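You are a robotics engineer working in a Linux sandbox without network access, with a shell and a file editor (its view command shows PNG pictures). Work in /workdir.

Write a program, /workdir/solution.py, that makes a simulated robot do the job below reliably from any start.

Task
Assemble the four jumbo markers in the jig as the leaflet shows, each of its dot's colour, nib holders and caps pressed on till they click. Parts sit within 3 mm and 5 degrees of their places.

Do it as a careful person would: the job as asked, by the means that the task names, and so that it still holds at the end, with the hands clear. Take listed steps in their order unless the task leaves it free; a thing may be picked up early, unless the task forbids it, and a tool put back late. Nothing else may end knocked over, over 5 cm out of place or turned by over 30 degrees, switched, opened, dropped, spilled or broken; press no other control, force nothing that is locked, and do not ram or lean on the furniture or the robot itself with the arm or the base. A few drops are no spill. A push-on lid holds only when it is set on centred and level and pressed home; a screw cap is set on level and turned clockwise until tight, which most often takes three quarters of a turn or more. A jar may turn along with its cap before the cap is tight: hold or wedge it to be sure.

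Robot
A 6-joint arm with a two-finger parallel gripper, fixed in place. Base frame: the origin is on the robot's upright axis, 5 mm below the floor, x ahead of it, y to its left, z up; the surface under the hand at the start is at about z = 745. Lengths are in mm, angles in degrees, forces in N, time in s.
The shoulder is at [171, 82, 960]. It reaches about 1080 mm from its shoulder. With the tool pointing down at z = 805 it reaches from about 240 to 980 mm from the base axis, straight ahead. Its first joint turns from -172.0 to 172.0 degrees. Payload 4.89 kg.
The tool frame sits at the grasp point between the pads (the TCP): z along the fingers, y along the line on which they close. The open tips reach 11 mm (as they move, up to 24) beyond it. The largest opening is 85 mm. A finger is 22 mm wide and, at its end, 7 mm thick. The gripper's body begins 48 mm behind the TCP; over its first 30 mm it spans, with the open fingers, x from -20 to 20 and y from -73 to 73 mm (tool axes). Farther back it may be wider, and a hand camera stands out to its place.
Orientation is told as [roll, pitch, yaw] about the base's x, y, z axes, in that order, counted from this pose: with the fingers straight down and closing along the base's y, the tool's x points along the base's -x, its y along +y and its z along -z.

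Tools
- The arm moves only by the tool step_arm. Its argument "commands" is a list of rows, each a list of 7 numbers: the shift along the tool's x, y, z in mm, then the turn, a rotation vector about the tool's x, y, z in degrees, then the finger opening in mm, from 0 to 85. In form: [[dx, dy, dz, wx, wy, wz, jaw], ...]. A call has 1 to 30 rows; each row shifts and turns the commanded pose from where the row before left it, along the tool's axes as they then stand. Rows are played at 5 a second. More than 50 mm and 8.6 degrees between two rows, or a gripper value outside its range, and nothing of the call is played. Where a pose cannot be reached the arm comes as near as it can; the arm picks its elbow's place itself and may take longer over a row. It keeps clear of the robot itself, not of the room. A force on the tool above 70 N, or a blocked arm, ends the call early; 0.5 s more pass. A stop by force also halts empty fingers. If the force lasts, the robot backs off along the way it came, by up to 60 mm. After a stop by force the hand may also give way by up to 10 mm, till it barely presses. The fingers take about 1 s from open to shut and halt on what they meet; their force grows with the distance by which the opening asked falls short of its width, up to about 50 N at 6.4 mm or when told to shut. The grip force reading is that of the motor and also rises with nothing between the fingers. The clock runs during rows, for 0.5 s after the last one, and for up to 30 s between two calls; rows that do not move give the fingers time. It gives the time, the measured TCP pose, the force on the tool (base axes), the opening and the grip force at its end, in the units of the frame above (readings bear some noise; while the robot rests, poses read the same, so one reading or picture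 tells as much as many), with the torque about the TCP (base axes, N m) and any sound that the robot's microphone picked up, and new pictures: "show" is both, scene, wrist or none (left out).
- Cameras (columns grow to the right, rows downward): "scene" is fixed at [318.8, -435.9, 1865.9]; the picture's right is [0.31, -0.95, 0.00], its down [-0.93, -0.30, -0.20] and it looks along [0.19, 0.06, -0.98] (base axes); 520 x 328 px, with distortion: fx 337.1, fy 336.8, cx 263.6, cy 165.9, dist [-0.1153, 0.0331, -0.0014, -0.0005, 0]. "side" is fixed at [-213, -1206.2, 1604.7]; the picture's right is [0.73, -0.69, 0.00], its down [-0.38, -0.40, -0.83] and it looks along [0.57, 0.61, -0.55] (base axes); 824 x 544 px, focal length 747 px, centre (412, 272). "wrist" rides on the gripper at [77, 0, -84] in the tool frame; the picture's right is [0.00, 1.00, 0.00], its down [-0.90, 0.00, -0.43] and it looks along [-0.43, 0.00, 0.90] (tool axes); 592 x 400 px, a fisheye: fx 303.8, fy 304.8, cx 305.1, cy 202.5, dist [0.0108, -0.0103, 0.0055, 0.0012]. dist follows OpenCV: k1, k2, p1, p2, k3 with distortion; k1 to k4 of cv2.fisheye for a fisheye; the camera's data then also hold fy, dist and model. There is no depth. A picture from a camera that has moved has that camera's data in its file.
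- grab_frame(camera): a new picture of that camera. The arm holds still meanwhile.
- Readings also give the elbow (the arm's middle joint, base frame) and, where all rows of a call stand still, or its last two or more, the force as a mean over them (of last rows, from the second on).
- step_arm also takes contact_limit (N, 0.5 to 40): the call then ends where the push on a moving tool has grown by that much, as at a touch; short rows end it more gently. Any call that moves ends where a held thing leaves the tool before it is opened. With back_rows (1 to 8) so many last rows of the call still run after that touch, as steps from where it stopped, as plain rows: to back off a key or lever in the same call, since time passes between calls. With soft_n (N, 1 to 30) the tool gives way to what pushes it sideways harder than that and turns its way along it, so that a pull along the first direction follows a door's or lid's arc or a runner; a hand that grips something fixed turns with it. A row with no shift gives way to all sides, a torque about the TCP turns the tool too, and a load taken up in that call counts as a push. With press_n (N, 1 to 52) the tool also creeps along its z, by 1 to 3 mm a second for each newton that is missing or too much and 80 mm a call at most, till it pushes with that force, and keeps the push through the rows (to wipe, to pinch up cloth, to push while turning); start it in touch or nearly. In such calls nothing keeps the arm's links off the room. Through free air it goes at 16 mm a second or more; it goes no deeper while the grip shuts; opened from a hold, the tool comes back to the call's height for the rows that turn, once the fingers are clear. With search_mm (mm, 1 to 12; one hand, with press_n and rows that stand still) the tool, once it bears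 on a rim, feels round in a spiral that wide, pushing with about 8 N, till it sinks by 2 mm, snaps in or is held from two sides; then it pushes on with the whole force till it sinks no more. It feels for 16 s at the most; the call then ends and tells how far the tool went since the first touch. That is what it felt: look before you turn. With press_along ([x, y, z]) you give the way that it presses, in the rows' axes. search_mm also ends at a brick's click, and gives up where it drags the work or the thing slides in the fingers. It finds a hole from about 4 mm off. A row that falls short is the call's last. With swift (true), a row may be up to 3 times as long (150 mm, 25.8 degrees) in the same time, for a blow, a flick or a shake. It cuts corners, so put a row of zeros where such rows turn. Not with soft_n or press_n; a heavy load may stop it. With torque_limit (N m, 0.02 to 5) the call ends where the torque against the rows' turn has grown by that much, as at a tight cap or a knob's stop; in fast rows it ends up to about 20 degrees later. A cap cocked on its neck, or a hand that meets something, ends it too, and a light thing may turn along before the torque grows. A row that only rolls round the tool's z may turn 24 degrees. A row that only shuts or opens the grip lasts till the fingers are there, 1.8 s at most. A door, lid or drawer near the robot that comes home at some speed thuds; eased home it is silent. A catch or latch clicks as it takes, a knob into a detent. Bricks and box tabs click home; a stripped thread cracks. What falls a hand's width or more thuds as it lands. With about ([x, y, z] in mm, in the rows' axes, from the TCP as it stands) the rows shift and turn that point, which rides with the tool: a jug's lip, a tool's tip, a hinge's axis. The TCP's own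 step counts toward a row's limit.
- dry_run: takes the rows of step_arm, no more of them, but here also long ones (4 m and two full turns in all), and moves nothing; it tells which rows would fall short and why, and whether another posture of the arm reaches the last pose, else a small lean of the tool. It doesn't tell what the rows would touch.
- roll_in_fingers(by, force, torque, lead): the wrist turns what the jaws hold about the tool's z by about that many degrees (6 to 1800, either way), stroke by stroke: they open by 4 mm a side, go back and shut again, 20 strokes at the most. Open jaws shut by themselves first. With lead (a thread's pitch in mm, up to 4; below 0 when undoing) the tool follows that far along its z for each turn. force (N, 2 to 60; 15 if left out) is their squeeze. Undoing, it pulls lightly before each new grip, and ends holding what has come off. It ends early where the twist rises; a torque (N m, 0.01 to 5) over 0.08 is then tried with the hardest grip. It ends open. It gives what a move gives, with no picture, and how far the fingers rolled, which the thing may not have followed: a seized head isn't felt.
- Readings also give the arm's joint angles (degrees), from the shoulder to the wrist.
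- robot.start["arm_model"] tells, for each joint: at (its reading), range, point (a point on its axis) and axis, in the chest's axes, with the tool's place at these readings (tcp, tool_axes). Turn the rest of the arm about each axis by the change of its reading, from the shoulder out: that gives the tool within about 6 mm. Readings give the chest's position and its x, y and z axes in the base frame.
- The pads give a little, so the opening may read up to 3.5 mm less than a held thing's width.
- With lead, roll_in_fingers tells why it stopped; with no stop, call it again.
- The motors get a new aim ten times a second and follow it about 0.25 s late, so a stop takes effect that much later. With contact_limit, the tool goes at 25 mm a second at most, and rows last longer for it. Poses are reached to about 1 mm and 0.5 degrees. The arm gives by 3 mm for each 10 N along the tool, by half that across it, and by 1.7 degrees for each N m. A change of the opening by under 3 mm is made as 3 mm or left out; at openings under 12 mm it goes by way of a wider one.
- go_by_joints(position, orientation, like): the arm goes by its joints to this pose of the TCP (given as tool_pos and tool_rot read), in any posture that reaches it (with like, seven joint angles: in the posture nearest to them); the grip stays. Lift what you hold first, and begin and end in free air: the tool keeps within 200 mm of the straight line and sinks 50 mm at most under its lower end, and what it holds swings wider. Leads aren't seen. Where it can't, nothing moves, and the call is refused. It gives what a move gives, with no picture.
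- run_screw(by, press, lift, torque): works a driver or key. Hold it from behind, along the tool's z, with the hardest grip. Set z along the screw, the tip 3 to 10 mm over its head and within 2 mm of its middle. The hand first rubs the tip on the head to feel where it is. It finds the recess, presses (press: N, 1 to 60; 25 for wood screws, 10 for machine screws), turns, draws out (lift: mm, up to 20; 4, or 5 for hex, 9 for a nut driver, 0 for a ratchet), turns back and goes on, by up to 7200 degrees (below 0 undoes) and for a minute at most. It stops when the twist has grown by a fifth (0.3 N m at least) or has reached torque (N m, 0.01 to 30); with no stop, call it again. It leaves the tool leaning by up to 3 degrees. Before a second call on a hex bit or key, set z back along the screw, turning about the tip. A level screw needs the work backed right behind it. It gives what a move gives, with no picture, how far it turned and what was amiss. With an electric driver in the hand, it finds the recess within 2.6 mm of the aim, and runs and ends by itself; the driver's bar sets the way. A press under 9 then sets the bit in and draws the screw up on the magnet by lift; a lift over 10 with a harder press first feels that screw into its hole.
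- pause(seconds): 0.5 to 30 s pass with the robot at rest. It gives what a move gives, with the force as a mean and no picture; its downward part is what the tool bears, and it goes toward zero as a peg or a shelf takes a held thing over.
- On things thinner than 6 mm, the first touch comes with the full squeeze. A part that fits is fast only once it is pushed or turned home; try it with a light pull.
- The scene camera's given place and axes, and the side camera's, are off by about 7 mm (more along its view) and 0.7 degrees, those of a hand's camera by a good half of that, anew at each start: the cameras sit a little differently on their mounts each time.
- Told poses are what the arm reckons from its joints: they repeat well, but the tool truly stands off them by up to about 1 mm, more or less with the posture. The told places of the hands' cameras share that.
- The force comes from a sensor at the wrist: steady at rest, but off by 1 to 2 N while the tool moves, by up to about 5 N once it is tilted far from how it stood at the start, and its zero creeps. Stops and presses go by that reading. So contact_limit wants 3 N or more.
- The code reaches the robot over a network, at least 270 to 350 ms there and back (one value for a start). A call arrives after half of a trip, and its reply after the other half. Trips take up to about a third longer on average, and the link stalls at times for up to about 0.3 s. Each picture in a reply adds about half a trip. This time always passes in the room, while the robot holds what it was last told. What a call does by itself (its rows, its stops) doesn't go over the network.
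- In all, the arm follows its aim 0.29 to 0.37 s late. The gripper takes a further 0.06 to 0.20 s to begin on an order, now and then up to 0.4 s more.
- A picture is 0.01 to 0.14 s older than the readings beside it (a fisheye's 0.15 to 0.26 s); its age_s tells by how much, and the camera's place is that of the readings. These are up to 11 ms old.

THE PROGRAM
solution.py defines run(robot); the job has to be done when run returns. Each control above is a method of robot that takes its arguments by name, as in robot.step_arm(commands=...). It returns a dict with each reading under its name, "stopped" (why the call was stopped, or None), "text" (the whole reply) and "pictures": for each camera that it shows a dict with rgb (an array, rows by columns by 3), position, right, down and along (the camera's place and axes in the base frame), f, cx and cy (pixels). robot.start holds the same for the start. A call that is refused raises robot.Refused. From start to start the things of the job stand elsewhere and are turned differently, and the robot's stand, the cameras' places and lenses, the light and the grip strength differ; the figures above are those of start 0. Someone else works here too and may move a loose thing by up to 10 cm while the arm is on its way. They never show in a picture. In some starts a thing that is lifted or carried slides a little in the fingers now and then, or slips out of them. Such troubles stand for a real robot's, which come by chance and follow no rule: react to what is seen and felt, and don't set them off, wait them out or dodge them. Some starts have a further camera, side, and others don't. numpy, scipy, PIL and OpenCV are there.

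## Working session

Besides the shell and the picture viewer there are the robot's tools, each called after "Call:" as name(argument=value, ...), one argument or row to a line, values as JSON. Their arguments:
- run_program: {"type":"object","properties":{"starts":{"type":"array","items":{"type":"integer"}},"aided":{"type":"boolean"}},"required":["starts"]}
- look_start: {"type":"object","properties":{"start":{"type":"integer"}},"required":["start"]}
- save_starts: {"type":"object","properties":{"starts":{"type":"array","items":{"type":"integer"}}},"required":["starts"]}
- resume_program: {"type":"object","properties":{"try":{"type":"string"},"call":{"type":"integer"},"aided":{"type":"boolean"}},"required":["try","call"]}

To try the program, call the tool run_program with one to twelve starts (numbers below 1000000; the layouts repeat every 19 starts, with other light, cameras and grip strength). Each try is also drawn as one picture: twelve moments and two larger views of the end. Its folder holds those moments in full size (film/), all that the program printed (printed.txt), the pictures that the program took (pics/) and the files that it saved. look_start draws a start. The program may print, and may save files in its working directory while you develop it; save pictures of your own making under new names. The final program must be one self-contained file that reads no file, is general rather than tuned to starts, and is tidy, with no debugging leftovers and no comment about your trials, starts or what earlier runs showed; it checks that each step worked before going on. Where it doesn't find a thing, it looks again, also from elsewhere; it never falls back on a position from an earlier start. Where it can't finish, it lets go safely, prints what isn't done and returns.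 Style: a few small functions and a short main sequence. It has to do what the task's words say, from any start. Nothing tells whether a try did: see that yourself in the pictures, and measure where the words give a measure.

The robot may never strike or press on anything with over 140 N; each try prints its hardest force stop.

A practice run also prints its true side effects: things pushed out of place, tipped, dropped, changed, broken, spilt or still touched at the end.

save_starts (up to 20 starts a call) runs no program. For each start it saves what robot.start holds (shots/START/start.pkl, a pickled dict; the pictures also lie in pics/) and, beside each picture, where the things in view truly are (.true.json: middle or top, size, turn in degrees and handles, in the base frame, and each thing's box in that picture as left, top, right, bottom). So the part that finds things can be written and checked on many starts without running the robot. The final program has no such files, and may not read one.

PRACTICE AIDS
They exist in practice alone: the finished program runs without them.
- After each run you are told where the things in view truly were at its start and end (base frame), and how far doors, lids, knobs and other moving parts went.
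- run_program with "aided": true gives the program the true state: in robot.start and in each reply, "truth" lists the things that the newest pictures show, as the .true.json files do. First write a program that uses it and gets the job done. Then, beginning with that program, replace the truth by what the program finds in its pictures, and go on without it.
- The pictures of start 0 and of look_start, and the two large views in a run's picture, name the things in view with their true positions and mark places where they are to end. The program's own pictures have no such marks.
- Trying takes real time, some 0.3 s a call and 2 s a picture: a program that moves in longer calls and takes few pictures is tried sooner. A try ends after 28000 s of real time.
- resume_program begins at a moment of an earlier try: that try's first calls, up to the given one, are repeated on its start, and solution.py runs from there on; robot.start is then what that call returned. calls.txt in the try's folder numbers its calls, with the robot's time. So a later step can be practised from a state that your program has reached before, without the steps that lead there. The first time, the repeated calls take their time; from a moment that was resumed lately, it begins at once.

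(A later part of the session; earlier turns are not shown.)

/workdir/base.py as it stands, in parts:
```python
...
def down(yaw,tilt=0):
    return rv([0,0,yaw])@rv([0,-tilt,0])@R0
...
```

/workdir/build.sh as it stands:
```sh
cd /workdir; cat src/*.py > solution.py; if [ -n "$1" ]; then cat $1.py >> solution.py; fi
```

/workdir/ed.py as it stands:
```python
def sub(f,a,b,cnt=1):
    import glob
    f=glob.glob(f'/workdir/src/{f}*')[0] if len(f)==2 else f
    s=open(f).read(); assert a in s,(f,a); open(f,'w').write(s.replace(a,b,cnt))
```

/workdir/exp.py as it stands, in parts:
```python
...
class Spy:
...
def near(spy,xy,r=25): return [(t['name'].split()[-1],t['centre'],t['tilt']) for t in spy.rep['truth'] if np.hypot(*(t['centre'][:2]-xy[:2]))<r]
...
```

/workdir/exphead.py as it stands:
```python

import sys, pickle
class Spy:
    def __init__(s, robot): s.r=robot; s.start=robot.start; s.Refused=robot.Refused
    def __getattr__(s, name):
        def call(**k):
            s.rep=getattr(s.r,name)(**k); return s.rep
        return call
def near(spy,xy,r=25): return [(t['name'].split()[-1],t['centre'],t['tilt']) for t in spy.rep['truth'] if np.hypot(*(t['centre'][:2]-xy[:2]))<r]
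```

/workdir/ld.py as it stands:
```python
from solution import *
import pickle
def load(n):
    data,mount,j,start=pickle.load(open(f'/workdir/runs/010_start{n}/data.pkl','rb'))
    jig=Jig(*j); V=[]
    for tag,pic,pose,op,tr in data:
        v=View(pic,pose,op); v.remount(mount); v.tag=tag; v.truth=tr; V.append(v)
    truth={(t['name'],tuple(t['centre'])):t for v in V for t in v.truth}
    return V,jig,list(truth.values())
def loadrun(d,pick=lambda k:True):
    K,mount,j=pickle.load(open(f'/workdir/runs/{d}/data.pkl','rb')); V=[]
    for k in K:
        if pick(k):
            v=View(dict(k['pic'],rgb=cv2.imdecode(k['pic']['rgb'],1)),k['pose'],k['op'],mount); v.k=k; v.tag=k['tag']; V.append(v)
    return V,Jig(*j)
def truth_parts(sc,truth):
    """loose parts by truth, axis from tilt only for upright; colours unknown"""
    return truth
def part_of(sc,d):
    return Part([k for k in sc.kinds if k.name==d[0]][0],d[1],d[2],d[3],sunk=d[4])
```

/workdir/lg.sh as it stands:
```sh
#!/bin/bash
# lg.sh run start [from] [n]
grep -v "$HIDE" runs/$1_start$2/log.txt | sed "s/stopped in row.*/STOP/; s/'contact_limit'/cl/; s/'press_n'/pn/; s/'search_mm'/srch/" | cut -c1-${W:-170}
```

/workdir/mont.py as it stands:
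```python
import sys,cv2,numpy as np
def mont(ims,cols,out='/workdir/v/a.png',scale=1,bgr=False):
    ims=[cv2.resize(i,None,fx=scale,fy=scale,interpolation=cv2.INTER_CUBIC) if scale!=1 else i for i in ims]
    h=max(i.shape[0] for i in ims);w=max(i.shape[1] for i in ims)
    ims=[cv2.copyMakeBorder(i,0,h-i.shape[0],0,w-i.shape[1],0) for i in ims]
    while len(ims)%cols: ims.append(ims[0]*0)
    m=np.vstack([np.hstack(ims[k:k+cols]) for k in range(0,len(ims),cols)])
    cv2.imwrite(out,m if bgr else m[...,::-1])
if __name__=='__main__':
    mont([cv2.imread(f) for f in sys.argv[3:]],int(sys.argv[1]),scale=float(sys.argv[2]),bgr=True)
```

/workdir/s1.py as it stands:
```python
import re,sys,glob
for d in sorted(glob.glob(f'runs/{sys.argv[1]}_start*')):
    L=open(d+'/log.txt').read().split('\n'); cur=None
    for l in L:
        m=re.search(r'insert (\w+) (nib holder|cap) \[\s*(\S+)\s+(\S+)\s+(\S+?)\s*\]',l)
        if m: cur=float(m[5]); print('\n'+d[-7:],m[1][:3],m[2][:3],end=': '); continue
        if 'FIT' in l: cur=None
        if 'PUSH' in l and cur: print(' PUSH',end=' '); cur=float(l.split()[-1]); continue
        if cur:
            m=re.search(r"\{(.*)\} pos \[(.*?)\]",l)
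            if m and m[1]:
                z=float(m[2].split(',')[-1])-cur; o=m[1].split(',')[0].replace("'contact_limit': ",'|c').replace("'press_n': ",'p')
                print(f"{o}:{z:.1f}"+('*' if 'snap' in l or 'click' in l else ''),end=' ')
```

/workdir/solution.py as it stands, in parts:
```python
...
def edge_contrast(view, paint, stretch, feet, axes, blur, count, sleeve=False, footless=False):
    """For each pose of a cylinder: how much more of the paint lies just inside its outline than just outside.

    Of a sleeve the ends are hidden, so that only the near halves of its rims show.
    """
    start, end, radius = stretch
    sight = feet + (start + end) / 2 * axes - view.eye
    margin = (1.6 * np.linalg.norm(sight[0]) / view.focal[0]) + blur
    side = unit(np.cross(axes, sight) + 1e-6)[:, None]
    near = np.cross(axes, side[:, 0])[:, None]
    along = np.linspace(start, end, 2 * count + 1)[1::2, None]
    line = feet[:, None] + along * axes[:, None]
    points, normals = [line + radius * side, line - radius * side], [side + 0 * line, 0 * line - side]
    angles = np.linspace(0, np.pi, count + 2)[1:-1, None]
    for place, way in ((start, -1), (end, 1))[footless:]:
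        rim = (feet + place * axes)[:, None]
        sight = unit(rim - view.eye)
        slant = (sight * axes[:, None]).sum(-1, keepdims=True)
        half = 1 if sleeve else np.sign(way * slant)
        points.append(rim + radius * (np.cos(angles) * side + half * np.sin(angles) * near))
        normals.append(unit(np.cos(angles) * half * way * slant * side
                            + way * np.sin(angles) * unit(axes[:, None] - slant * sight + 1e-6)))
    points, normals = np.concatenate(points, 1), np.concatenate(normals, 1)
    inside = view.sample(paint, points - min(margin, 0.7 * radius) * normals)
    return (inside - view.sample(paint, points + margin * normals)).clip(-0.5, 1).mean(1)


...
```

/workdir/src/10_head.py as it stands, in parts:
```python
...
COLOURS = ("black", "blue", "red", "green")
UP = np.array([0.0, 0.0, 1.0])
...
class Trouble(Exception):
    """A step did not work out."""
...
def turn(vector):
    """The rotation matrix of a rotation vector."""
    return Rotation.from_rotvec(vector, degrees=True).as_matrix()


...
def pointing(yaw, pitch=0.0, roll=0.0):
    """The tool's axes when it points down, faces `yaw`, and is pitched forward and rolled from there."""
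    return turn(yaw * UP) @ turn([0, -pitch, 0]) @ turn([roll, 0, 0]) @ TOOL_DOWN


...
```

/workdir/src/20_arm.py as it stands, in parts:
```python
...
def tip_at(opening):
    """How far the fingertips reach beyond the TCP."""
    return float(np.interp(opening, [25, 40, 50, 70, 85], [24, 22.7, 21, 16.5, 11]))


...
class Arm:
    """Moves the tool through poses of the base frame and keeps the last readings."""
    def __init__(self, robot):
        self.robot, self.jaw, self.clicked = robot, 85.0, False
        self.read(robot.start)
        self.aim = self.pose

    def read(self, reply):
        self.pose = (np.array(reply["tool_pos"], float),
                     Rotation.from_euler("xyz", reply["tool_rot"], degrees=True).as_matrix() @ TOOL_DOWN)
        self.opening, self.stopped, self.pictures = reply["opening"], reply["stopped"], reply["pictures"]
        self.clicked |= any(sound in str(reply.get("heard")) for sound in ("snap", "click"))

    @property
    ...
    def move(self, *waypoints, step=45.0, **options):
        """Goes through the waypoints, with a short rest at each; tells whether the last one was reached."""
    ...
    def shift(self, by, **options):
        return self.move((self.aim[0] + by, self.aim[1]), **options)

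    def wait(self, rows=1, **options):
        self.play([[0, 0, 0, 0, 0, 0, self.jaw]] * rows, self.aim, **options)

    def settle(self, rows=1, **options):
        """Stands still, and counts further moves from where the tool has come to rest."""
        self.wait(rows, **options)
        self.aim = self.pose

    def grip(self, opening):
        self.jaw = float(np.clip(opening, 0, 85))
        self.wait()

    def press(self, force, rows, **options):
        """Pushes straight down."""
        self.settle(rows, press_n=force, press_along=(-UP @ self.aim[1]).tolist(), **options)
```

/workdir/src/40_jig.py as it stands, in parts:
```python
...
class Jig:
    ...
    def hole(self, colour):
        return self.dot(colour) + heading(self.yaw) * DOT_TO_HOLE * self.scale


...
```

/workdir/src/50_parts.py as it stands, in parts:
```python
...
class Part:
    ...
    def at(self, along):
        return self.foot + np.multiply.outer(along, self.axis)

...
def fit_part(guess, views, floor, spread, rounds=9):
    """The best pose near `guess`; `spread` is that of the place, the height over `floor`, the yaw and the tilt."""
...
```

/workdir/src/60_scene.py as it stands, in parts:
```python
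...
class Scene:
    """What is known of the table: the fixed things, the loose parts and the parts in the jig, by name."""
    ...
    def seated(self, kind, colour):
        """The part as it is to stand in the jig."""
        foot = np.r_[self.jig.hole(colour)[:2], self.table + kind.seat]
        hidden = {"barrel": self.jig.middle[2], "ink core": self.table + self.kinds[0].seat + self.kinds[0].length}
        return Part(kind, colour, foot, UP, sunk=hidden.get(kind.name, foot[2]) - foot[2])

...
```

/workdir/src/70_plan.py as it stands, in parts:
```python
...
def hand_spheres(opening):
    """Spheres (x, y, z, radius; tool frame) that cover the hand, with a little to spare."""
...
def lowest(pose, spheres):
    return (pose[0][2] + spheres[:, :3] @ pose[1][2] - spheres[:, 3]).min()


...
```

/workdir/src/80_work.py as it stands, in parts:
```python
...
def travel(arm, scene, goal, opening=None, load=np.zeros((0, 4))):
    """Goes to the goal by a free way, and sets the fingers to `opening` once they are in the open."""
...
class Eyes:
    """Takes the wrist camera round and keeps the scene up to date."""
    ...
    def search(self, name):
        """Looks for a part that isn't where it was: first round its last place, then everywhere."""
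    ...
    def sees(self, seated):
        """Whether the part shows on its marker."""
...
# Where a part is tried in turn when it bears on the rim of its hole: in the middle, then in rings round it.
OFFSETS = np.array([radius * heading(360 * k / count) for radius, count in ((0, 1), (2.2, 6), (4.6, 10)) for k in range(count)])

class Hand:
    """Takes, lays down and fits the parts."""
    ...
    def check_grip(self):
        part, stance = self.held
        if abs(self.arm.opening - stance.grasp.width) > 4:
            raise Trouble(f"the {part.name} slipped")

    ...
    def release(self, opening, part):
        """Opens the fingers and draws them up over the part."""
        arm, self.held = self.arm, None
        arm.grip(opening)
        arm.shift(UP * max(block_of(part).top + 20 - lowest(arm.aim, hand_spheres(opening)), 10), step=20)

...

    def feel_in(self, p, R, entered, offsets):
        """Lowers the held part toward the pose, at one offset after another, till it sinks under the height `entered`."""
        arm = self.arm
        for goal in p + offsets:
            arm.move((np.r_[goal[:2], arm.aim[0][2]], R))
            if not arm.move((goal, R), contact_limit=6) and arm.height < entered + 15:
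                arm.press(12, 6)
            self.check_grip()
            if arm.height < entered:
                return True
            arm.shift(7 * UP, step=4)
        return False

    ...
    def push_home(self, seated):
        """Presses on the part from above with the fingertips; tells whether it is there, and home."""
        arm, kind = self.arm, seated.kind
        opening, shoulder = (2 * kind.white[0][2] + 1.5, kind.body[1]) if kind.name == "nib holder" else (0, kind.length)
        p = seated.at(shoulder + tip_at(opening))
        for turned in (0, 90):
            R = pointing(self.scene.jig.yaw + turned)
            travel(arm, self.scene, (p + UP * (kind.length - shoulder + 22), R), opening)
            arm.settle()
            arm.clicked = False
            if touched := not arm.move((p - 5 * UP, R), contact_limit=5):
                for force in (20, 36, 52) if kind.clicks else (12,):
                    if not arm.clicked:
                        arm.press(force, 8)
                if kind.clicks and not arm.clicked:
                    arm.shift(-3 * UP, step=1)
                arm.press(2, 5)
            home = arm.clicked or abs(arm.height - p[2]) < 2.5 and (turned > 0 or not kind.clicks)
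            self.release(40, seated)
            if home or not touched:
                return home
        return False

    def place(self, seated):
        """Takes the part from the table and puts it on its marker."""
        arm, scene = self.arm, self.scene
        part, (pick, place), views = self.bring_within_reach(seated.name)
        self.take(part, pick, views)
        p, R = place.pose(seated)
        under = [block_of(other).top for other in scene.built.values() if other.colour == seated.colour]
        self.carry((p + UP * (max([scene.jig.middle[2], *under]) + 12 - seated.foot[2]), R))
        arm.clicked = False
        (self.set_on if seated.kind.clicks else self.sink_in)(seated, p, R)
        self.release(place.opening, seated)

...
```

```bash
cd /workdir && python3 s1.py 027 | grep nib | cut -c1-260; grep -h "hollow.*barrel" runs/027*/log.txt
```

```text
_start0 bla nib: |c6:4.7 p12:3.6 p2:3.8  PUSH |c5:2.6 p20:-2.2* p2:-1.6 
_start0 red nib: |c6:4.5 p12:2.9 p2:3.5  PUSH |c5:2.5 p20:-2.3* p2:-1.4 
_start0 blu nib: |c6:6.4 p12:2.5 p2:2.9  PUSH |c5:1.8 p20:-2.5* p2:-1.8 
_start0 gre nib: |c6:4.5 p12:2.7 p2:3.1  PUSH |c5:2.3 p20:-2.4* p2:-1.6 
start10 blu nib: |c6:6.1 p12:3.9 p2:4.1  PUSH |c5:3.9 p20:2.7 p36:-2.7* p2:-1.7 
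start10 bla nib: |c6:7.1 p12:6.1 p2:7.1  PUSH |c5:7.5 p20:3.3 p36:-2.5* p2:-1.8 
start10 gre nib: |c6:7.8 p12:6.3 p2:7.5  PUSH |c5:7.1 p20:3.1 p36:-2.4* p2:-1.6 
start10 red nib: |c6:8.4 p12:8.1 |c6:8.8 p12:8.3 |c6:8.8 p12:8.1 |c6:8.1 p12:7.0 p2:8.1  PUSH |c5:6.8 p20:3.1 p36:1.4 p52:-2.5* p2:-1.6 
start12 gre nib: |c6:5.4 p12:3.6 p2:4.6  PUSH |c5:3.6 p20:1.8 p36:-2.3* p2:-1.6 
start12 bla nib: |c6:9.0 p12:8.5 |c6:8.3 p12:6.6 p2:7.8  PUSH |c5:7.0 p20:3.4 p36:-2.5* p2:-1.5 
start12 blu nib: |c6:9.4 p12:9.1 |c6:7.3 p12:5.1 p2:5.5  PUSH |c5:4.7 p20:2.5 p36:-2.3* p2:-1.7 
start12 red nib: |c6:9.1 p12:8.7 |c6:9.4 p12:9.0 |c6:9.4 p12:8.9 |c6:9.6 p12:9.1 |c6:9.2 p12:8.9 |c6:9.2 p12:8.9 |c6:9.4 p12:9.0 |c6:9.3 p2:10.1  PUSH |c5:6.6 p20:4.7 p36:1.4 p52:0.9 p2:1.5 |c5:6.3 p20:4.8 p36:4.3 p52:4.1 p2:5.4 
start15 gre nib: |c6:7.1 p12:5.2 p2:5.4  PUSH |c5:4.1 p20:2.0 p36:-2.9* p2:-1.5 
start15 red nib: |c6:6.5 p12:4.5 p2:4.9  PUSH |c5:4.3 p20:2.3 p36:-3.5* p2:-1.5 
start15 blu nib: |c6:8.1 p12:7.3 |c6:8.4 p12:6.8 p2:8.2  PUSH |c5:7.5 p20:3.1 p36:-2.7* p2:-1.1 
start15 bla nib: |c6:7.1 p12:6.0 p2:6.8  PUSH |c5:7.4 p20:2.0 p36:-1.4 p52:-3.7 p2:-2.6 
start17 red nib: |c6:7.0 p12:5.0 p2:5.3  PUSH |c5:4.8 p20:3.2 p36:-1.9* p2:-1.2 
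start17 bla nib: |c6:5.4 p12:2.9 p2:3.2  PUSH |c5:3.6 p20:2.0 p36:-1.9* p2:-1.2 
start17 blu nib: |c6:8.3 p12:7.4 |c6:8.7 p12:8.0 |c6:8.7 p12:7.8 |c6:8.8 p12:8.1 |c6:8.8 p12:8.0 |c6:7.9 p12:5.9 p2:6.4  PUSH |c5:8.1 p20:4.0 p36:2.3 p52:-2.2* p2:-1.0 
start17 gre nib: |c6:8.4 p12:6.8 p2:7.3  PUSH |c5:7.9 p20:4.0 p36:2.5 p52:-2.1* p2:-1.1 
_start4 gre nib: |c6:7.6 p12:6.8 p2:7.3  PUSH |c5:8.9 p20:7.5 p36:7.4 p52:-1.1* p2:-0.9 
_start4 blu nib: |c6:9.5 p12:8.9 |c6:9.9 p12:9.1 |c6:10.1 p12:9.2 |c6:10.1 p12:9.2 |c6:6.1 p12:0.9* p2:1.2 
_start4 bla nib: |c6:10.1 p12:9.7 |c6:10.2 p12:9.6 |c6:10.2 p12:9.4 |c6:10.2 p12:9.0 |c6:10.3 p12:9.5 |c6:10.3 p12:9.8 |c6:10.3 p12:9.5 |c6:10.5 p2:10.1  PUSH |c5:7.3 p20:5.3 p36:5.0 p52:4.8 p2:7.4 |c5:32.5 p20:31.3 p36:30.6 p52:29.9 p2:31.7 
_start4 red nib: |c6:4.9 p12:0.4 p2:0.6  PUSH |c5:1.3 p20:-1.1* p2:-0.3 
   hollow blue barrel [-0.04 -0.89  0.45] None
   hollow blue barrel [ 0.04  0.89 -0.45] None
   hollow red barrel [-0.17 -0.99  0.  ] 0.07
   hollow red barrel [ 0.17  0.99 -0.  ] 0.42
```

```bash
cd /workdir && HIDE=xxx W=190 ./lg.sh 027 4 | awk '/FIT black nib/{f=1} f{print} /FIT .* cap/{exit}' | head -70; grep -n "stopped" runs/027_start4/log.txt | grep -v "contact_limit" | cut -c1-300
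```

```text
#276 t661 FIT black nib holder
  #280 inspect black nib holder m0.76 at [ 590.2 -528.   745.6] ax [-0.04  1.    0.  ] err [0.8 1.  0.4] tilt 90 dyaw 1 2 
  #280 take black nib holder slant 60 w 23.0 open 37.0 cost 8
   hover 1 m0.68 moved 1.2 err [1.1 2.1 0.4] tilt 90 dyaw 0
   hover 3 m0.70 moved 0.3 err [0.9 1.2 0.4] tilt 90 dyaw 0
    #285 t688 1 {cl: 8} pos [590.8, -536.5, 762.2] F [0.7, -1.4, 0.0] op 37.6   
   held 24.1
   INHAND black nib holder [-0.3  0.2 -0.1] 1
  #289 insert black nib holder [ 556.  -248.2  829.4]
    #291 t703 1 {cl: 6} pos [555.2, -248.3, 839.5] F [0.9, -2.7, -0.9] op 24.1 STOP
    #292 t705 6 {pn: 12} pos [554.7, -248.4, 839.1] F [2.1, -2.1, 13.6] op 24.1   
    #295 t709 1 {cl: 6} pos [556.4, -249.3, 839.6] F [0.8, -2.1, -1.2] op 24.1 STOP
    #296 t711 6 {pn: 12} pos [556.4, -249.4, 839.0] F [1.4, -3.5, 11.6] op 24.1   
    #299 t715 1 {cl: 6} pos [555.7, -247.3, 839.6] F [0.4, -2.0, -1.2] op 24.1 STOP
    #300 t717 6 {pn: 12} pos [555.3, -246.7, 838.8] F [1.5, -3.2, 11.5] op 24.1   
    #303 t721 1 {cl: 6} pos [553.9, -246.7, 839.6] F [1.1, -2.7, -1.2] op 24.1 STOP
    #304 t723 6 {pn: 12} pos [554.2, -246.4, 838.4] F [1.1, -2.7, 12.8] op 24.1   
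    #307 t727 1 {cl: 6} pos [553.6, -248.9, 839.7] F [1.1, -2.7, -0.6] op 24.1 STOP
    #308 t729 6 {pn: 12} pos [553.6, -248.6, 838.9] F [2.7, -1.9, 13.8] op 24.1   
    #311 t733 1 {cl: 6} pos [554.1, -249.6, 839.7] F [0.8, -2.4, -1.2] op 24.1 STOP
    #312 t735 6 {pn: 12} pos [553.9, -249.8, 839.2] F [3.0, -2.0, 11.9] op 24.1   
    #315 t740 1 {cl: 6} pos [555.0, -249.7, 839.7] F [0.7, -2.9, -0.5] op 24.1 STOP
    #316 t742 6 {pn: 12} pos [555.3, -249.4, 838.9] F [1.6, -1.7, 11.6] op 24.1   
    #318 t744 3 {cl: 6} pos [554.7, -249.2, 839.9] F [0.4, -2.9, -1.7] op 24.1 STOP
    #319 t746 5 {pn: 2} pos [554.6, -248.9, 839.5] F [1.3, -2.4, 1.4] op 24.1   
  #321 PUSH black nib holder 860.3
    #324 t757 2 {cl: 5} pos [572.4, -254.4, 867.6] F [-0.5, -0.5, -0.5] op 18.9 STOP
    #325 t760 8 {pn: 20} pos [573.1, -255.0, 865.6] F [-1.1, 0.4, 20.0] op 20.0   
    #326 t762 8 {pn: 36} pos [573.3, -254.9, 865.3] F [-1.6, 1.2, 35.6] op 20.0   
    #327 t765 8 {pn: 52} pos [573.6, -255.0, 865.1] F [-4.2, 2.9, 52.2] op 20.0   
    #329 t770 5 {pn: 2} pos [572.3, -254.2, 867.7] F [0.1, -0.1, 1.3] op 18.5 STOP
    #334 t779 2 {cl: 5} pos [572.5, -254.4, 892.8] F [-0.1, -0.8, 0.6] op 18.5 STOP
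    #335 t781 8 {pn: 20} pos [572.6, -254.9, 891.6] F [-3.3, -0.7, 20.8] op 18.9   
    #336 t784 8 {pn: 36} pos [572.8, -255.5, 890.9] F [-5.2, 0.3, 34.3] op 19.2   
    #337 t786 8 {pn: 52} pos [572.5, -255.6, 890.2] F [-6.4, -0.2, 50.9] op 19.6   
    #339 t790 5 {pn: 2} pos [572.3, -254.6, 892.0] F [-0.7, -0.9, 4.2] op 18.9   
   pushed False
the black nib holder isn't home
  #341 RECOVER 40.4
#343 t796 FIT red nib holder
  #343 SEARCH black nib holder
   found False
  #393 inspect red nib holder m0.94 at [ 640.5 -499.4  745.6] ax [0.14 0.99 0.  ] err [1.5 0.4 0.4] tilt 90 dyaw 0 2 
  #393 take red nib holder slant 60 w 23.0 open 37.0 cost 6
   hover 1 m0.94 moved 1.2 err [1.6 1.7 0.4] tilt 90 dyaw 0
   hover 3 m0.87 moved 0.5 err [1.4 0.9 0.4] tilt 90 dyaw 0
    #398 t929 1 {cl: 8} pos [639.8, -503.2, 762.9] F [0.8, -1.4, 1.3] op 37.6   
   held 24.1
   INHAND red nib holder [-1.5  0.2 -0.7] 1
  #402 insert red nib holder [ 549.  -353.9  834.8]
    #404 t943 1 {cl: 6} pos [549.5, -353.8, 839.7] F [1.2, -2.7, -1.7] op 24.1 STOP
    #405 t945 6 {pn: 12} pos [549.2, -353.9, 835.2] F [1.2, -1.9, 9.8] op 24.1   
    #406 t947 5 {pn: 2} pos [549.4, -354.1, 835.4] F [1.1, -2.5, 2.7] op 24.1   
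  #408 PUSH red nib holder 860.3
    #411 t959 2 {cl: 5} pos [566.2, -357.6, 861.6] F [-0.4, -0.6, 1.0] op 19.2 STOP
    #412 t962 8 {pn: 20} pos [567.0, -358.3, 859.2] F [-0.5, -0.3, 19.7] op 19.2  snap 
    #413 t964 5 {pn: 2} pos [566.6, -357.8, 860.0] F [-0.6, -1.1, 3.1] op 19.2   
   pushed True
#415 t967 FIT black nib holder
   #417 sees black nib holder m0.52 off [ 6.8  2.3 -1.9] err [-6.   1.   6.1] tilt 19 dyaw 158
  #417 PUSH black nib holder 860.3
    #420 t977 2 {cl: 5} pos [571.8, -253.7, 867.5] F [-0.4, -0.8, 1.3] op 18.5 STOP
    #421 t979 8 {pn: 20} pos [571.9, -254.1, 865.6] F [-1.0, 1.6, 20.0] op 20.0   
    #422 t982 8 {pn: 36} pos [573.5, -253.9, 864.7] F [-2.0, 3.6, 37.0] op 20.4   
    #423 t984 8 {pn: 52} pos [573.9, -253.9, 864.0] F [-1.6, 4.9, 51.1] op 21.2   
    #424 t987 4 {} pos [576.0, -254.9, 860.1] F [0.7, -1.3, 6.0] op 17.2 STOP
    #425 t989 5 {pn: 2} pos [576.3, -254.9, 860.3] F [0.4, -1.0, 2.1] op 17.2   
   pushed True
#427 t992 FIT black cap
121:    #237 t581 8 {'press_n': 52} pos [564.6, -409.0, 859.2] F [-0.4, 0.4, 5.3] op 20.4 stopped in row 8: the force on the tool passed its limit at 78 N (the readings are from after the stop); the commanded pose is now the measured one snap 
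175:    #329 t770 5 {'press_n': 2} pos [572.3, -254.2, 867.7] F [0.1, -0.1, 1.3] op 18.5 stopped in row 5: the held thing left the tool; the commanded pose is now the measured one  
210:    #424 t987 4 {} pos [576.0, -254.9, 860.1] F [0.7, -1.3, 6.0] op 17.2 stopped in row 4: the force on the tool passed its limit at 76 N (the readings are from after the stop); the commanded pose is now the measured one snap 
```

```bash
cd /workdir && HIDE=xxx W=190 ./lg.sh 027 12 | awk '/FIT red nib/{f=1} f{print} /FIT .* cap/{exit}' | head -50;  HIDE=xxx W=190 ./lg.sh 027 15 | awk '/FIT red ink/{f=1} f{print} /FIT .* nib/{exit}' | head -50
```

```text
#311 t766 FIT red nib holder
  #315 inspect red nib holder m0.99 at [ 783.7 -122.6  761.5] ax [-0.19  0.98  0.  ] err [0.3 0.6 0.5] tilt 90 dyaw -0 2 
  #315 take red nib holder slant 66 w 23.9 open 37.9 cost 4
   hover 1 m0.97 moved 0.7 err [0.6 0.  0.5] tilt 90 dyaw -0
   hover 3 m0.98 moved 0.5 err [0.5 0.1 0.5] tilt 90 dyaw -0
    #320 t792 1 {cl: 8} pos [784.4, -128.0, 777.8] F [-0.6, 1.3, 0.5] op 38.3   
   held 24.8
   INHAND red nib holder [-0.1 -0.3 -1.8] 3
  #324 insert red nib holder [ 617.5 -207.5  851.7]
    #326 t807 1 {cl: 6} pos [617.1, -206.9, 860.8] F [-2.9, 0.9, 5.3] op 24.8 STOP
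    #327 t810 6 {pn: 12} pos [617.4, -207.2, 860.4] F [-2.8, 1.5, 11.8] op 24.8   
    #330 t814 1 {cl: 6} pos [619.1, -207.1, 861.1] F [-2.9, 2.0, 4.3] op 24.8 STOP
    #331 t816 6 {pn: 12} pos [619.0, -207.1, 860.7] F [-2.6, 1.5, 11.6] op 24.8   
    #334 t820 1 {cl: 6} pos [618.7, -206.0, 861.1] F [-3.1, 1.6, 4.7] op 24.8 STOP
    #335 t822 6 {pn: 12} pos [618.8, -206.1, 860.6] F [-2.3, 1.5, 11.8] op 24.8   
    #338 t827 1 {cl: 6} pos [616.6, -205.1, 861.3] F [-3.2, 1.6, 4.1] op 24.8 STOP
    #339 t829 6 {pn: 12} pos [616.4, -205.6, 860.8] F [-2.1, 0.9, 12.1] op 24.8   
    #342 t833 1 {cl: 6} pos [616.0, -207.5, 860.9] F [-3.3, 1.6, 3.8] op 24.8 STOP
    #343 t836 6 {pn: 12} pos [615.9, -207.7, 860.6] F [-2.6, 1.4, 11.5] op 24.8   
    #346 t840 1 {cl: 6} pos [616.6, -207.8, 860.9] F [-3.9, 1.0, 4.2] op 24.8 STOP
    #347 t842 6 {pn: 12} pos [616.7, -207.8, 860.6] F [-3.2, 1.4, 11.2] op 24.8   
    #350 t846 1 {cl: 6} pos [618.0, -209.2, 861.1] F [-2.8, 1.2, 5.2] op 24.8 STOP
    #351 t848 6 {pn: 12} pos [618.1, -208.4, 860.7] F [-2.4, 0.9, 12.1] op 24.8   
    #353 t852 3 {cl: 6} pos [617.6, -207.9, 861.0] F [-3.7, 1.2, 4.1] op 24.8 STOP
    #354 t854 5 {pn: 2} pos [617.7, -207.8, 861.8] F [-3.1, 0.8, 3.2] op 24.8   
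  #356 PUSH red nib holder 880.0
    #359 t865 2 {cl: 5} pos [633.7, -210.5, 886.6] F [0.4, 0.2, -0.2] op 19.5 STOP
    #360 t868 8 {pn: 20} pos [635.3, -211.2, 884.7] F [-0.7, 1.5, 18.8] op 20.5   
    #361 t871 8 {pn: 36} pos [636.5, -209.8, 881.4] F [0.6, 6.9, 30.3] op 23.1   
    #362 t874 8 {pn: 52} pos [637.0, -209.7, 880.9] F [-1.3, 10.1, 52.0] op 23.1   
    #364 t878 5 {pn: 2} pos [635.7, -209.8, 881.5] F [3.8, 3.0, 4.0] op 23.8   
    #369 t889 2 {cl: 5} pos [633.4, -211.1, 886.3] F [0.7, 0.1, 0.9] op 19.1 STOP
    #370 t892 8 {pn: 20} pos [634.8, -211.4, 884.8] F [0.3, 1.2, 19.2] op 20.5   
    #371 t894 8 {pn: 36} pos [635.0, -211.7, 884.3] F [-1.5, 1.9, 35.9] op 20.8   
    #372 t897 8 {pn: 52} pos [635.6, -212.5, 884.1] F [-4.0, 3.2, 51.4] op 19.5   
    #374 t901 5 {pn: 2} pos [634.3, -210.8, 885.4] F [0.7, -1.0, 5.1] op 19.1   
   pushed False
the red nib holder isn't home
  #376 RECOVER 39.6
#378 t908 FIT red nib holder
   #380 sees red nib holder m0.41 off [-0.3  1.2  5.3] err [0.1 4.4 6.4] tilt 12 dyaw 169
  #380 PUSH red nib holder 880.0
    #383 t918 2 {cl: 5} pos [633.7, -210.8, 912.5] F [0.8, 0.7, 0.7] op 19.1 STOP
    #384 t920 8 {pn: 20} pos [634.7, -209.7, 910.9] F [0.1, 3.4, 19.0] op 19.5   
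    #385 t924 8 {pn: 36} pos [635.6, -212.5, 897.3] F [0.2, -0.5, 30.9] op 23.8  snap 
    #386 t926 5 {pn: 2} pos [634.4, -211.1, 900.7] F [0.8, -0.2, 7.7] op 20.1   
   pushed True
#388 t930 FIT blue cap
#211 t516 FIT red ink core
  #215 inspect red ink core m0.91 at [566.5 130.3 800.6] ax [-0. -0.  1.] err [ 0.5 -0.3 -0.6] tilt 0 dyaw 49 2 
  #215 take red ink core slant 0 w 14.3 open 28.3 cost 0
   hover 1 m0.80 moved 0.2 err [ 0.6 -0.2 -0.6] tilt 0 dyaw 59
   hover 3 m0.87 moved 0.1 err [ 0.4 -0.3 -0.6] tilt 0 dyaw 50
    #219 t537 1 {cl: 8} pos [566.3, 130.3, 856.1] F [1.5, -1.2, -0.6] op 28.5   
   held 14.5
   INHAND red ink core [-1.  -0.4  0.3] 1
  #223 insert red ink core [ 593.5 -290.3  860.8]
    #225 t549 2 {cl: 6} pos [594.3, -290.2, 942.3] F [0.5, -0.3, 0.2] op 14.5 STOP
    #226 t551 6 {pn: 12} pos [595.1, -290.6, 942.3] F [0.2, -0.7, 11.4] op 14.5   
    #229 t555 2 {cl: 6} pos [595.3, -290.0, 942.1] F [0.5, -0.9, -0.1] op 14.5 STOP
    #230 t557 6 {pn: 12} pos [595.3, -290.2, 942.1] F [0.4, 0.1, 11.0] op 14.5   
    #233 t561 2 {cl: 6} pos [593.9, -287.7, 942.2] F [1.1, -1.1, 0.1] op 14.5 STOP
    #234 t563 6 {pn: 12} pos [594.7, -288.3, 942.0] F [0.6, 0.0, 11.0] op 14.5   
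    #237 t567 2 {cl: 6} pos [593.1, -288.3, 942.1] F [1.2, -0.6, -0.2] op 14.5 STOP
    #238 t569 6 {pn: 12} pos [592.7, -288.6, 941.9] F [1.6, -1.7, 9.9] op 14.5   
    #241 t573 2 {cl: 6} pos [591.3, -290.3, 941.9] F [0.8, -0.6, -0.7] op 14.5 STOP
    #242 t575 6 {pn: 12} pos [591.8, -290.0, 941.6] F [1.8, -0.5, 12.0] op 14.5   
    #245 t579 2 {cl: 6} pos [592.0, -292.2, 941.5] F [1.2, -0.7, 0.2] op 14.5 STOP
    #246 t581 6 {pn: 12} pos [592.7, -292.6, 941.6] F [1.7, 0.1, 11.9] op 14.5   
    #249 t585 2 {cl: 6} pos [594.4, -292.8, 941.4] F [0.6, -0.4, 0.6] op 14.5 STOP
    #250 t587 6 {pn: 12} pos [594.9, -293.1, 941.2] F [1.1, -0.8, 9.8] op 14.5   
    #253 t591 2 {cl: 6} pos [597.7, -291.3, 940.6] F [0.7, -1.2, -0.2] op 14.5 STOP
    #254 t593 6 {pn: 12} pos [599.0, -292.1, 939.9] F [1.2, -1.3, 11.7] op 14.5   
    #257 t597 2 {cl: 6} pos [597.6, -287.9, 940.9] F [0.3, -0.8, -0.4] op 14.5 STOP
    #258 t599 6 {pn: 12} pos [598.2, -288.2, 940.4] F [1.8, -1.2, 11.7] op 14.5   
    #261 t605 2 {cl: 6} pos [593.7, -285.6, 893.6] F [0.8, -0.7, -0.4] op 14.5 STOP
    #262 t607 6 {pn: 12} pos [593.2, -283.7, 881.4] F [-2.7, 4.7, 5.9] op 14.5   
    #263 t608 1 {cl: 6} pos [593.2, -284.9, 879.5] F [0.2, -1.0, -0.7] op 14.5 STOP
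   #267 sees red ink core m0.03 off [-1.4 -0.1 -1.9] err [-1.5 52.3 -0.2] tilt 0 dyaw -107
   #269 sees red ink core m0.12 off [ 2.3  0.4 14.3] err [-1.5 52.3 -0.2] tilt 0 dyaw -107
  #269 PUSH red ink core 875.1
    #272 t625 1 {cl: 5} pos [592.8, -290.9, 869.4] F [1.2, -0.9, -0.1] op 0.0   
   pushed False
the red ink core isn't home
  #274 RECOVER 40.0
#276 t631 FIT red ink core
   #278 sees red ink core m0.03 off [-0.6 -0.1 -1.8] err [-1.5 52.3 -0.2] tilt 0 dyaw -107
   #280 sees red ink core m0.01 off [-0.4 -0.4 -1.7] err [-1.5 52.3 -0.2] tilt 0 dyaw -107
  #280 SEARCH red ink core
   found red ink core m0.80 at [ 643.2 -270.7  756.8] ax [-1.   -0.02  0.  ] err [ 6.8  6.7 21.2] tilt 119 dyaw 96
  #286 SEARCH red ink core
   found red ink core m0.46 at [ 645.2 -272.5  756.8] ax [1.   0.07 0.  ] err [ 4.8  8.5 21.2] tilt 119 dyaw -87
  #300 inspect red ink core m0.95 at [ 650.3 -263.9  778.4] ax [-0.86  0.15  0.49] err [-0.3 -0.1 -0.4] tilt 119 dyaw 107 2 
  #300 take red ink core slant 66 w 14.3 open 28.3 cost 21
   hover 1 m0.94 moved 3.2 err [ 1.8 -0.3  2. ] tilt 119 dyaw 105
   hover 3 m0.88 moved 1.0 err [-0.1 -0.2  0.6] tilt 119 dyaw 106
    #304 t699 1 {cl: 8} pos [627.0, -256.5, 814.1] F [0.5, 0.2, -0.6] op 28.8   
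   held 14.5
```

```bash
cd /workdir && cat > s2.py <<'E'
import re,sys,glob,numpy as np
for r in sys.argv[1:]:
  for d in sorted(glob.glob(f'runs/{r}_start*')):
    L=open(d+'/log.txt').read().split('\n'); cur=None; o=[]
    for l in L:
        if 'PUSH' in l and 'nib' in l: cur=float(l.split()[-1]); o.append([]); continue
        if 'pushed' in l: cur=None
        if cur:
            m=re.search(r"\{(.*)\} pos \[(.*?)\].* op (\S+)",l)
            if m and ('contact' in m[1] or '20' in m[1]): o[-1].append((float(m[2].split(',')[-1])-cur,float(m[3])))
    print(d[5:],' '.join('%.1f>%.1f/%+.1f'%(x[0][0],x[1][0],x[1][1]-x[0][1]) for x in o if len(x)>1))
E
python3 s2.py 023 027
grep -h "sees.*barrel" runs/027*/log.txt runs/023*/log.txt | python3 -c "
import sys,re,numpy as np
A=[]
for l in sys.stdin:
    m=re.findall(r'\[(.*?)\]',l); A.append([np.array(x.split(),float) for x in m])
A=np.array(A); d=A[:,0]-A[:,1]; print('true off',A[:,1].mean(0),A[:,1].std(0),'fit-true',d.mean(0),d.std(0),np.abs(d).max(0))"
for k in barrel core holder cap; do grep -h "INHAND.*$k" runs/027*/log.txt | python3 -c "
import sys,re,numpy as np
A=np.array([[*map(float,(m:=re.search(r'\[(.*)\] (\d+)',l))[1].split()),min(int(m[2]),180-int(m[2]))] for l in sys.stdin]); print(A.mean(0).round(1),A.std(0).round(1),np.abs(A).max(0))"; done
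```

```text
023_start15 4.5>2.3/+0.8 4.8>3.0/+0.7 7.8>3.5/+0.8
023_start2 3.7>2.0/+0.0 3.8>-2.0/+0.6 4.3>1.7/+1.5 6.9>1.9/-3.3
023_start3 4.8>3.6/+0.8 4.8>3.6/+0.8 4.7>4.1/+0.4 4.0>2.6/-1.6
023_start4 1.2>-1.8/+0.3 3.8>-1.7/+0.3
023_start7 3.3>-1.9/+0.0 0.6>-1.8/+0.0 1.4>-1.6/+0.5 5.0>-1.6/+0.3
023_start9 3.3>-2.4/+0.6 2.6>-2.3/+0.6 3.6>-2.2/+0.0 2.6>-2.6/+0.0
027_start0 2.6>-2.2/+0.4 2.5>-2.3/+0.5 1.8>-2.5/+0.0 2.3>-2.4/+0.0
027_start10 3.9>2.7/+0.0 7.5>3.3/+0.0 7.1>3.1/+0.0 6.8>3.1/-1.5
027_start12 3.6>1.8/+0.6 7.0>3.4/+0.4 4.7>2.5/+0.0 6.6>4.7/+1.0 32.5>30.9/+0.4
027_start15 4.1>2.0/+1.3 4.3>2.3/+0.8 7.5>3.1/+0.8 7.4>2.0/+1.6
027_start17 4.8>3.2/+0.4 3.6>2.0/+0.4 8.1>4.0/+0.3 7.9>4.0/+0.4
027_start4 8.9>7.5/+0.7 7.3>5.3/+1.1 1.3>-1.1/+0.0 7.2>5.3/+1.5
true off [ 0.35625    -0.08333333 -0.55      ] [0.59403502 0.71482321 0.31490739] fit-true [ 0.29791667 -0.06041667 -0.19375   ] [1.16913244 0.77291105 1.5101609 ] [2.6 1.9 7.2]
[-0.1  0.   0.2  0.5] [0.6 0.3 0.6 0.7] [1.7 0.7 1.3 3. ]
[-1.   0.1  0.   0.3] [0.6 0.5 0.5 0.5] [2.1 1.3 1.1 1. ]
[-1.  -0.1 -0.5  0.8] [0.5 0.5 0.6 1. ] [2.  0.8 1.8 4. ]
[-0.7  0.  -0.4  0.5] [0.6 0.5 0.5 0.5] [1.9 1.  1.5 1. ]
```

```bash
cd /workdir && export OMP_NUM_THREADS=1 OPENBLAS_NUM_THREADS=1; ./build.sh; cat > b1.py <<'E'
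from ld import *
import glob,sys
A={'barrel':[],'ink core':[]}
for d in sorted(x.split('/')[1] for r in sys.argv[1:] for x in glob.glob(f'runs/{r}*/data.pkl')):
    V,jig=loadrun(d,lambda k:k['cur'] and k['tag']=='sees' and k['cur'][0] in A); sc=Scene(jig)
    for v in V:
        s=sc.seated(sc.kinds[0],v.k['cur'][1]); m=s.at(s.kind.length/2)
        t=min((t for t in v.k['truth'] if 'barrel' in t['name']),key=lambda t:np.linalg.norm(t['centre']-m))
        f=fit_part(s,[v],s.foot[2],(1.5,0,0,0))
        if t['tilt']<5: A[v.k['cur'][0]].append([*((t['centre']-m)@jig.axes)[:2],*((f.foot-s.foot)@jig.axes)[:2],f.match])
for k,a in A.items():
    a=np.array(a); d=a[:,2:4]-a[:,:2]; print(k,len(a),'true',a[:,:2].mean(0).round(2),a[:,:2].std(0).round(2),'fit-true',d.mean(0).round(2),d.std(0).round(2),np.abs(d).max(0).round(1),a[:,4].min())
E
python3 b1.py 027 023
```

```text
barrel 47 true [ 0.36 -0.04] [0.63 0.7 ] fit-true [-0.65 -0.12] [0.62 0.7 ] [2.  1.5] 0.45969101786613464
ink core 51 true [ 0.38 -0.13] [0.64 0.64] fit-true [-1.28 -0.27] [0.55 0.79] [3.1 2. ] 0.39307650923728943
```

```bash
cd /workdir && export OMP_NUM_THREADS=1 OPENBLAS_NUM_THREADS=1; for m in 1.0 0.6; do sed "s/margin = (1.6 \*/margin = ($m */" -i solution.py; echo margin $m; python3 b1.py 027 023; ./build.sh; done; cat d3.py | head -30
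```

```text
margin 1.0
barrel 47 true [ 0.36 -0.04] [0.63 0.7 ] fit-true [-0.83 -0.11] [0.69 0.71] [3.1 1.4] 0.34656745195388794
ink core 51 true [ 0.38 -0.13] [0.64 0.64] fit-true [-0.92 -0.16] [0.54 0.7 ] [3. 2.] 0.29380252957344055
margin 0.6
barrel 47 true [ 0.36 -0.04] [0.63 0.7 ] fit-true [-0.86 -0.1 ] [0.68 0.66] [2.9 1.3] 0.2245439738035202
ink core 51 true [ 0.38 -0.13] [0.64 0.64] fit-true [-0.88 -0.11] [0.46 0.69] [2.5 1.9] 0.18632389605045319
from d1 import *
from mont import mont
def crop(v,c,size,im,out=130):
    px=v.pixels(c); w=int(304*size/np.linalg.norm(c-v.eye))
    return cv2.resize(cv2.getRectSubPix(im,(w,w),tuple(px)),(out,out),interpolation=cv2.INTER_CUBIC)
def drawn(v,p):
    im=v.picture['rgb'].copy(); a,b=v.pixels(p.at(np.array([0,p.kind.length]))).round().astype(int); cv2.line(im,tuple(a),tuple(b),(255,255,0)); cv2.circle(im,tuple(a),2,(255,0,255)); return im
if __name__=='__main__':
  ims=[]
  for d in sys.argv[2:]:
    V,jig,T=first_scene(d); sc=Scene(jig); sc.tall+=find_leaflet(V,jig); sc.detect(V,jig.middle,WHOLE_TABLE)
    p=sc.loose[sys.argv[1]]; print(d,((p.heart-jig.middle)@jig.axes).round(),p.axis.round(2),{n:(round(float(q.merit),2),((q.heart-jig.middle)@jig.axes).round()[:2].tolist()) for n,q in sc.loose.items() if q.colour==p.colour})
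    N=sc.views_of(p,V); ims+=[crop(v,p.heart,150,drawn(v,p),200) for v in N]+[np.zeros((200,200,3),np.uint8)]*(5-len(N))
    sc.loose.clear()
    for s in sc.spots(V,jig.middle,WHOLE_TABLE)[p.colour]:
        print(((s-jig.middle)@jig.axes).round()[:2],[q and (round(float(q.merit),2),round(float(q.axis[2]),1)) for q in (sc.identify(k,p.colour,s,V) for k in sc.kinds)])
  mont(ims,5)
```

```bash
cd /workdir && cat > p1.py <<'E'
from ed import sub
s=open('src/80_work.py').read()
a=s.index('    def feel_in('); b=s.index('    def place(')
new='''    def feel_in(self, p, R, offsets, force=0):
        """Lowers the held part gently to the pose, trying one offset after another for as long as it bears on a rim."""
        arm = self.arm
        for goal in p + offsets:
            if not arm.move((np.r_[goal[:2], arm.aim[0][2]], R), (goal - 2 * UP, R), step=1.5, contact_limit=5) and force:
                arm.press(force, 6)
            self.check_grip()
            if arm.height < p[2]:
                return True
            arm.shift(UP * (4 + force / 4), step=4)
        return False

    def sink_in(self, seated, p, R):
        """Lowers a barrel or an ink core into its hole, as far as the fingers can follow."""
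        arm = self.arm
        if not self.feel_in(p + (seated.sunk - 6) * UP, R, OFFSETS):
            raise Trouble(f"the {seated.name} doesn't go in")
        depth = p[2] + max(seated.foot[2] + seated.sunk + 2 - lowest((p, R), hand_spheres(arm.opening)), 0)
        for _ in range(3):
            if arm.height > depth + 3:
                arm.shift(UP * (depth - arm.aim[0][2]), contact_limit=6)

    def set_on(self, seated, p, R):
        """Lowers a nib holder or a cap onto its marker, ready to be pressed home."""
        arm = self.arm
        if seated.kind.name == "cap":
            if not self.feel_in(p + 20 * UP, R, OFFSETS[:7]):
                self.scene.felt[seated.name] = -self.held[0].axis
                raise Trouble(f"the {seated.name} is upside down")
        if not self.feel_in(p + 7 * UP, R, OFFSETS[:19], force=15) and not self.feel_in(p + 13 * UP, R, OFFSETS):
            raise Trouble(f"the {seated.name} doesn't go on")
        arm.press(12, 6)
        arm.press(2, 5)

    def square_up(self, seated):
        """Sets a cocked nib holder or cap straight by gripping it from two sides in turn."""
        arm, opening = self.arm, 2 * seated.kind.radius + 16
        p = seated.at(seated.kind.body[1] - 9 + tip_at(0))
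        for turned in (90, 0):
            R = pointing(self.scene.jig.yaw + turned)
            travel(arm, self.scene, (p + 55 * UP, R), opening)
            if arm.move((p, R), contact_limit=6):
                arm.grip(0)
            self.release(opening, seated)

    def push_home(self, seated):
        """Presses on the part from above with the fingertips; tells whether it is there, and home."""
        arm, kind = self.arm, seated.kind
        opening, shoulder = (2 * kind.white[0][2] + 1.5, kind.body[1]) if kind.name == "nib holder" else (0, kind.length)
        p = seated.at(shoulder + tip_at(opening))
        for turned in (0, 90):
            R = pointing(self.scene.jig.yaw + turned)
            travel(arm, self.scene, (p + UP * (kind.length - shoulder + 22), R), opening)
            arm.tare()
            arm.clicked = False
            if touched := not arm.move((p - 5 * UP, R), contact_limit=5):
                for force, proud in ((20, 14), (36, 5), (52, 4)) if kind.clicks else ((12, 30),):
                    if not arm.clicked and arm.height < p[2] + proud:
                        arm.press(force, 8)
                if kind.clicks and not arm.clicked and arm.height < p[2] + 3:
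                    arm.shift(-3 * UP, step=1)
                arm.press(2, 5)
            proud = arm.height - p[2]
            home = arm.clicked or abs(proud) < 2.5 and (turned > 0 or not kind.clicks)
            self.release(40, seated)
            if home or not touched:
                return home
            if kind.clicks and proud > 3:
                self.square_up(seated)
        return False

'''
open('src/80_work.py','w').write(s[:a]+new+s[b:])
sub('80','((0, 1), (2.2, 6), (4.6, 10))','((0, 1), (1.8, 6), (3.4, 12), (5.2, 16))')
sub('80','''        arm.clicked = False
        (self.set_on''','''        arm.tare()
        arm.clicked = False
        (self.set_on''')
sub('20','''        self.robot, self.jaw, self.clicked = robot, 85.0, False''','''        self.robot, self.jaw, self.clicked, self.idle_force = robot, 85.0, False, 0.0''')
sub('20','''        self.opening, self.stopped, self.pictures = reply["opening"], reply["stopped"], reply["pictures"]
''','''        self.opening, self.stopped, self.pictures = reply["opening"], reply["stopped"], reply["pictures"]
        self.force = reply.get("mean force", reply["wrist_force"])[2]
''')
sub('20','''    def press(self, force, rows, **options):
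        """Pushes straight down."""
        self.settle(rows, press_n=force, press_along=(-UP @ self.aim[1]).tolist(), **options)''','''    def tare(self):
        """Notes what the force sensor reads while the tool touches nothing."""
        self.wait(3)
        self.idle_force = self.force

    def press(self, force, rows):
        """Pushes straight down."""
        self.settle(rows, press_n=float(np.clip(force + self.idle_force, 1, 52)), press_along=(-UP @ self.aim[1]).tolist())''')
E
python3 p1.py; ./build.sh dev; grep -rn "mean force" *.py runs/02[456]*/log.txt runs/02[456]*/printed.txt | cut -c1-300 | head -5; grep -n "mean force" -r runs/02[0-6]* --include=*.txt | head -3 | cut -c1-600
```

```text
base.py:55:KNOWN={'stopped','text','clock','tool_pos','tool_rot','wrist_force','wrist_torque','opening','gripper_force','joint angles','elbow','chest position','chest axes','truth','pictures','arm_model','mean force',"joints allow a turn about the tool's z of"}
p1.py:85:        self.force = reply.get("mean force", reply["wrist_force"])[2]
solution.py:174:        self.force = reply.get("mean force", reply["wrist_force"])[2]
```

```bash
cd /workdir && cat >> exphead.py <<'E'
def setup(robot,runs):
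    sys.stdout=open('log.txt','w',buffering=1)
    spy=Spy(robot); arm=Arm(spy); arm.jaw=arm.opening; eyes=Eyes(arm)
    arm.settle(show='wrist'); B=[np.array(t['centre']) for t in spy.rep['truth'] if 'barrel' in t['name']]
    D=[pickle.load(open(f'/workdir/runs/{r}/data.pkl','rb'))[1:] for r in runs]
    eyes.mount,j=min(D,key=lambda d:sum(min(np.linalg.norm(Jig(*d[1]).hole(c)-b) for c in COLOURS) for b in B))
    eyes.scene=Scene(Jig(*j)); return spy,arm,eyes,eyes.scene,Hand(arm,eyes)
E
cat > expbody.py <<'E'
def run(robot):
    spy,arm,eyes,sc,hand=setup(robot,['027_start4','027_start12'])
    for k in sc.kinds[:3]:
        for c in COLOURS: s=sc.seated(k,c); sc.built[s.name]=s
    s=sc.built['black nib holder' if sc.table<740 else 'red nib holder']
    arm.tare(); print(spy.rep.get('mean force'),spy.rep['wrist_force'])
    eyes.sees(s); print(near(spy,s.foot))
    hand.square_up(s); eyes.sees(s); print(near(spy,s.foot))
    print(hand.push_home(s),arm.clicked); eyes.sees(s); print(near(spy,s.foot))
E
cat exphead.py expbody.py > exp.py; ./build.sh exp
```

```text
(no output)
```

Call:
resume_program(
  try="027_start4",
  call=343,
  aided=true,
)

```text
start 4: the program ran to its end; ended at 848 s after 25 calls; force stops 1, the hardest at 78 N; side effects: none; picture: runs/028_start4/film.png
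truly, at the start (base frame, mm): marker barrel middle [747.0, -43.0, 776.0], turned 126.0 degrees; ink core middle [578.0, 10.0, 784.0], turned -94.0 degrees; marker barrel middle [518.0, -145.0, 776.0], turned -19.0 degrees; ink core middle [571.0, -94.0, 784.0], turned -94.0 degrees; marker barrel middle [635.0, 148.0, 746.0], turned 170.0 degrees; ink core middle [581.0, 62.0, 784.0], turned -94.0 degrees; marker barrel middle [486.0, -366.0, 776.0], turned -48.0 degrees; ink core middle [574.0, -42.0, 784.0], turned -94.0 degrees; nib holder middle [591.0, -527.0, 746.0], turned 93.0 degrees; jumbo cap middle [415.0, -390.0, 745.0], turned 143.0 degrees; nib holder middle [701.0, -363.0, 746.0], turned -122.0 degrees; jumbo cap middle [654.0, -427.0, 745.0], turned 41.0 degrees; nib holder middle [642.0, -499.0, 746.0], turned 82.0 degrees; jumbo cap middle [511.0, -629.0, 745.0], turned 86.0 degrees; nib holder middle [631.0, -325.0, 746.0], turned -175.0 degrees; jumbo cap middle [508.0, -530.0, 745.0], turned 68.0 degrees
truly, at the end (base frame, mm): marker barrel middle [574.0, -253.0, 781.0], turned 107.0 degrees; ink core middle [574.0, -253.0, 788.0], turned -114.0 degrees; marker barrel middle [571.0, -305.0, 781.0], turned -49.0 degrees; ink core middle [570.0, -305.0, 788.0], turned -104.0 degrees; marker barrel middle [567.0, -357.0, 781.0], turned 65.0 degrees; ink core middle [566.0, -357.0, 788.0], turned -127.0 degrees; marker barrel middle [563.0, -409.0, 781.0], turned -48.0 degrees; ink core middle [563.0, -410.0, 788.0], turned -143.0 degrees; nib holder middle [574.0, -253.0, 839.0], turned 162.0 degrees; jumbo cap middle [415.0, -390.0, 745.0], turned 143.0 degrees; nib holder middle [571.0, -305.0, 839.0], turned 170.0 degrees; jumbo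 cap middle [654.0, -427.0, 745.0], turned 41.0 degrees; nib holder middle [642.0, -499.0, 746.0], turned 82.0 degrees; jumbo cap middle [511.0, -629.0, 745.0], turned 86.0 degrees; nib holder middle [563.0, -409.0, 839.0], turned -180.0 degrees; jumbo cap middle [508.0, -530.0, 745.0], turned 68.0 degrees
```

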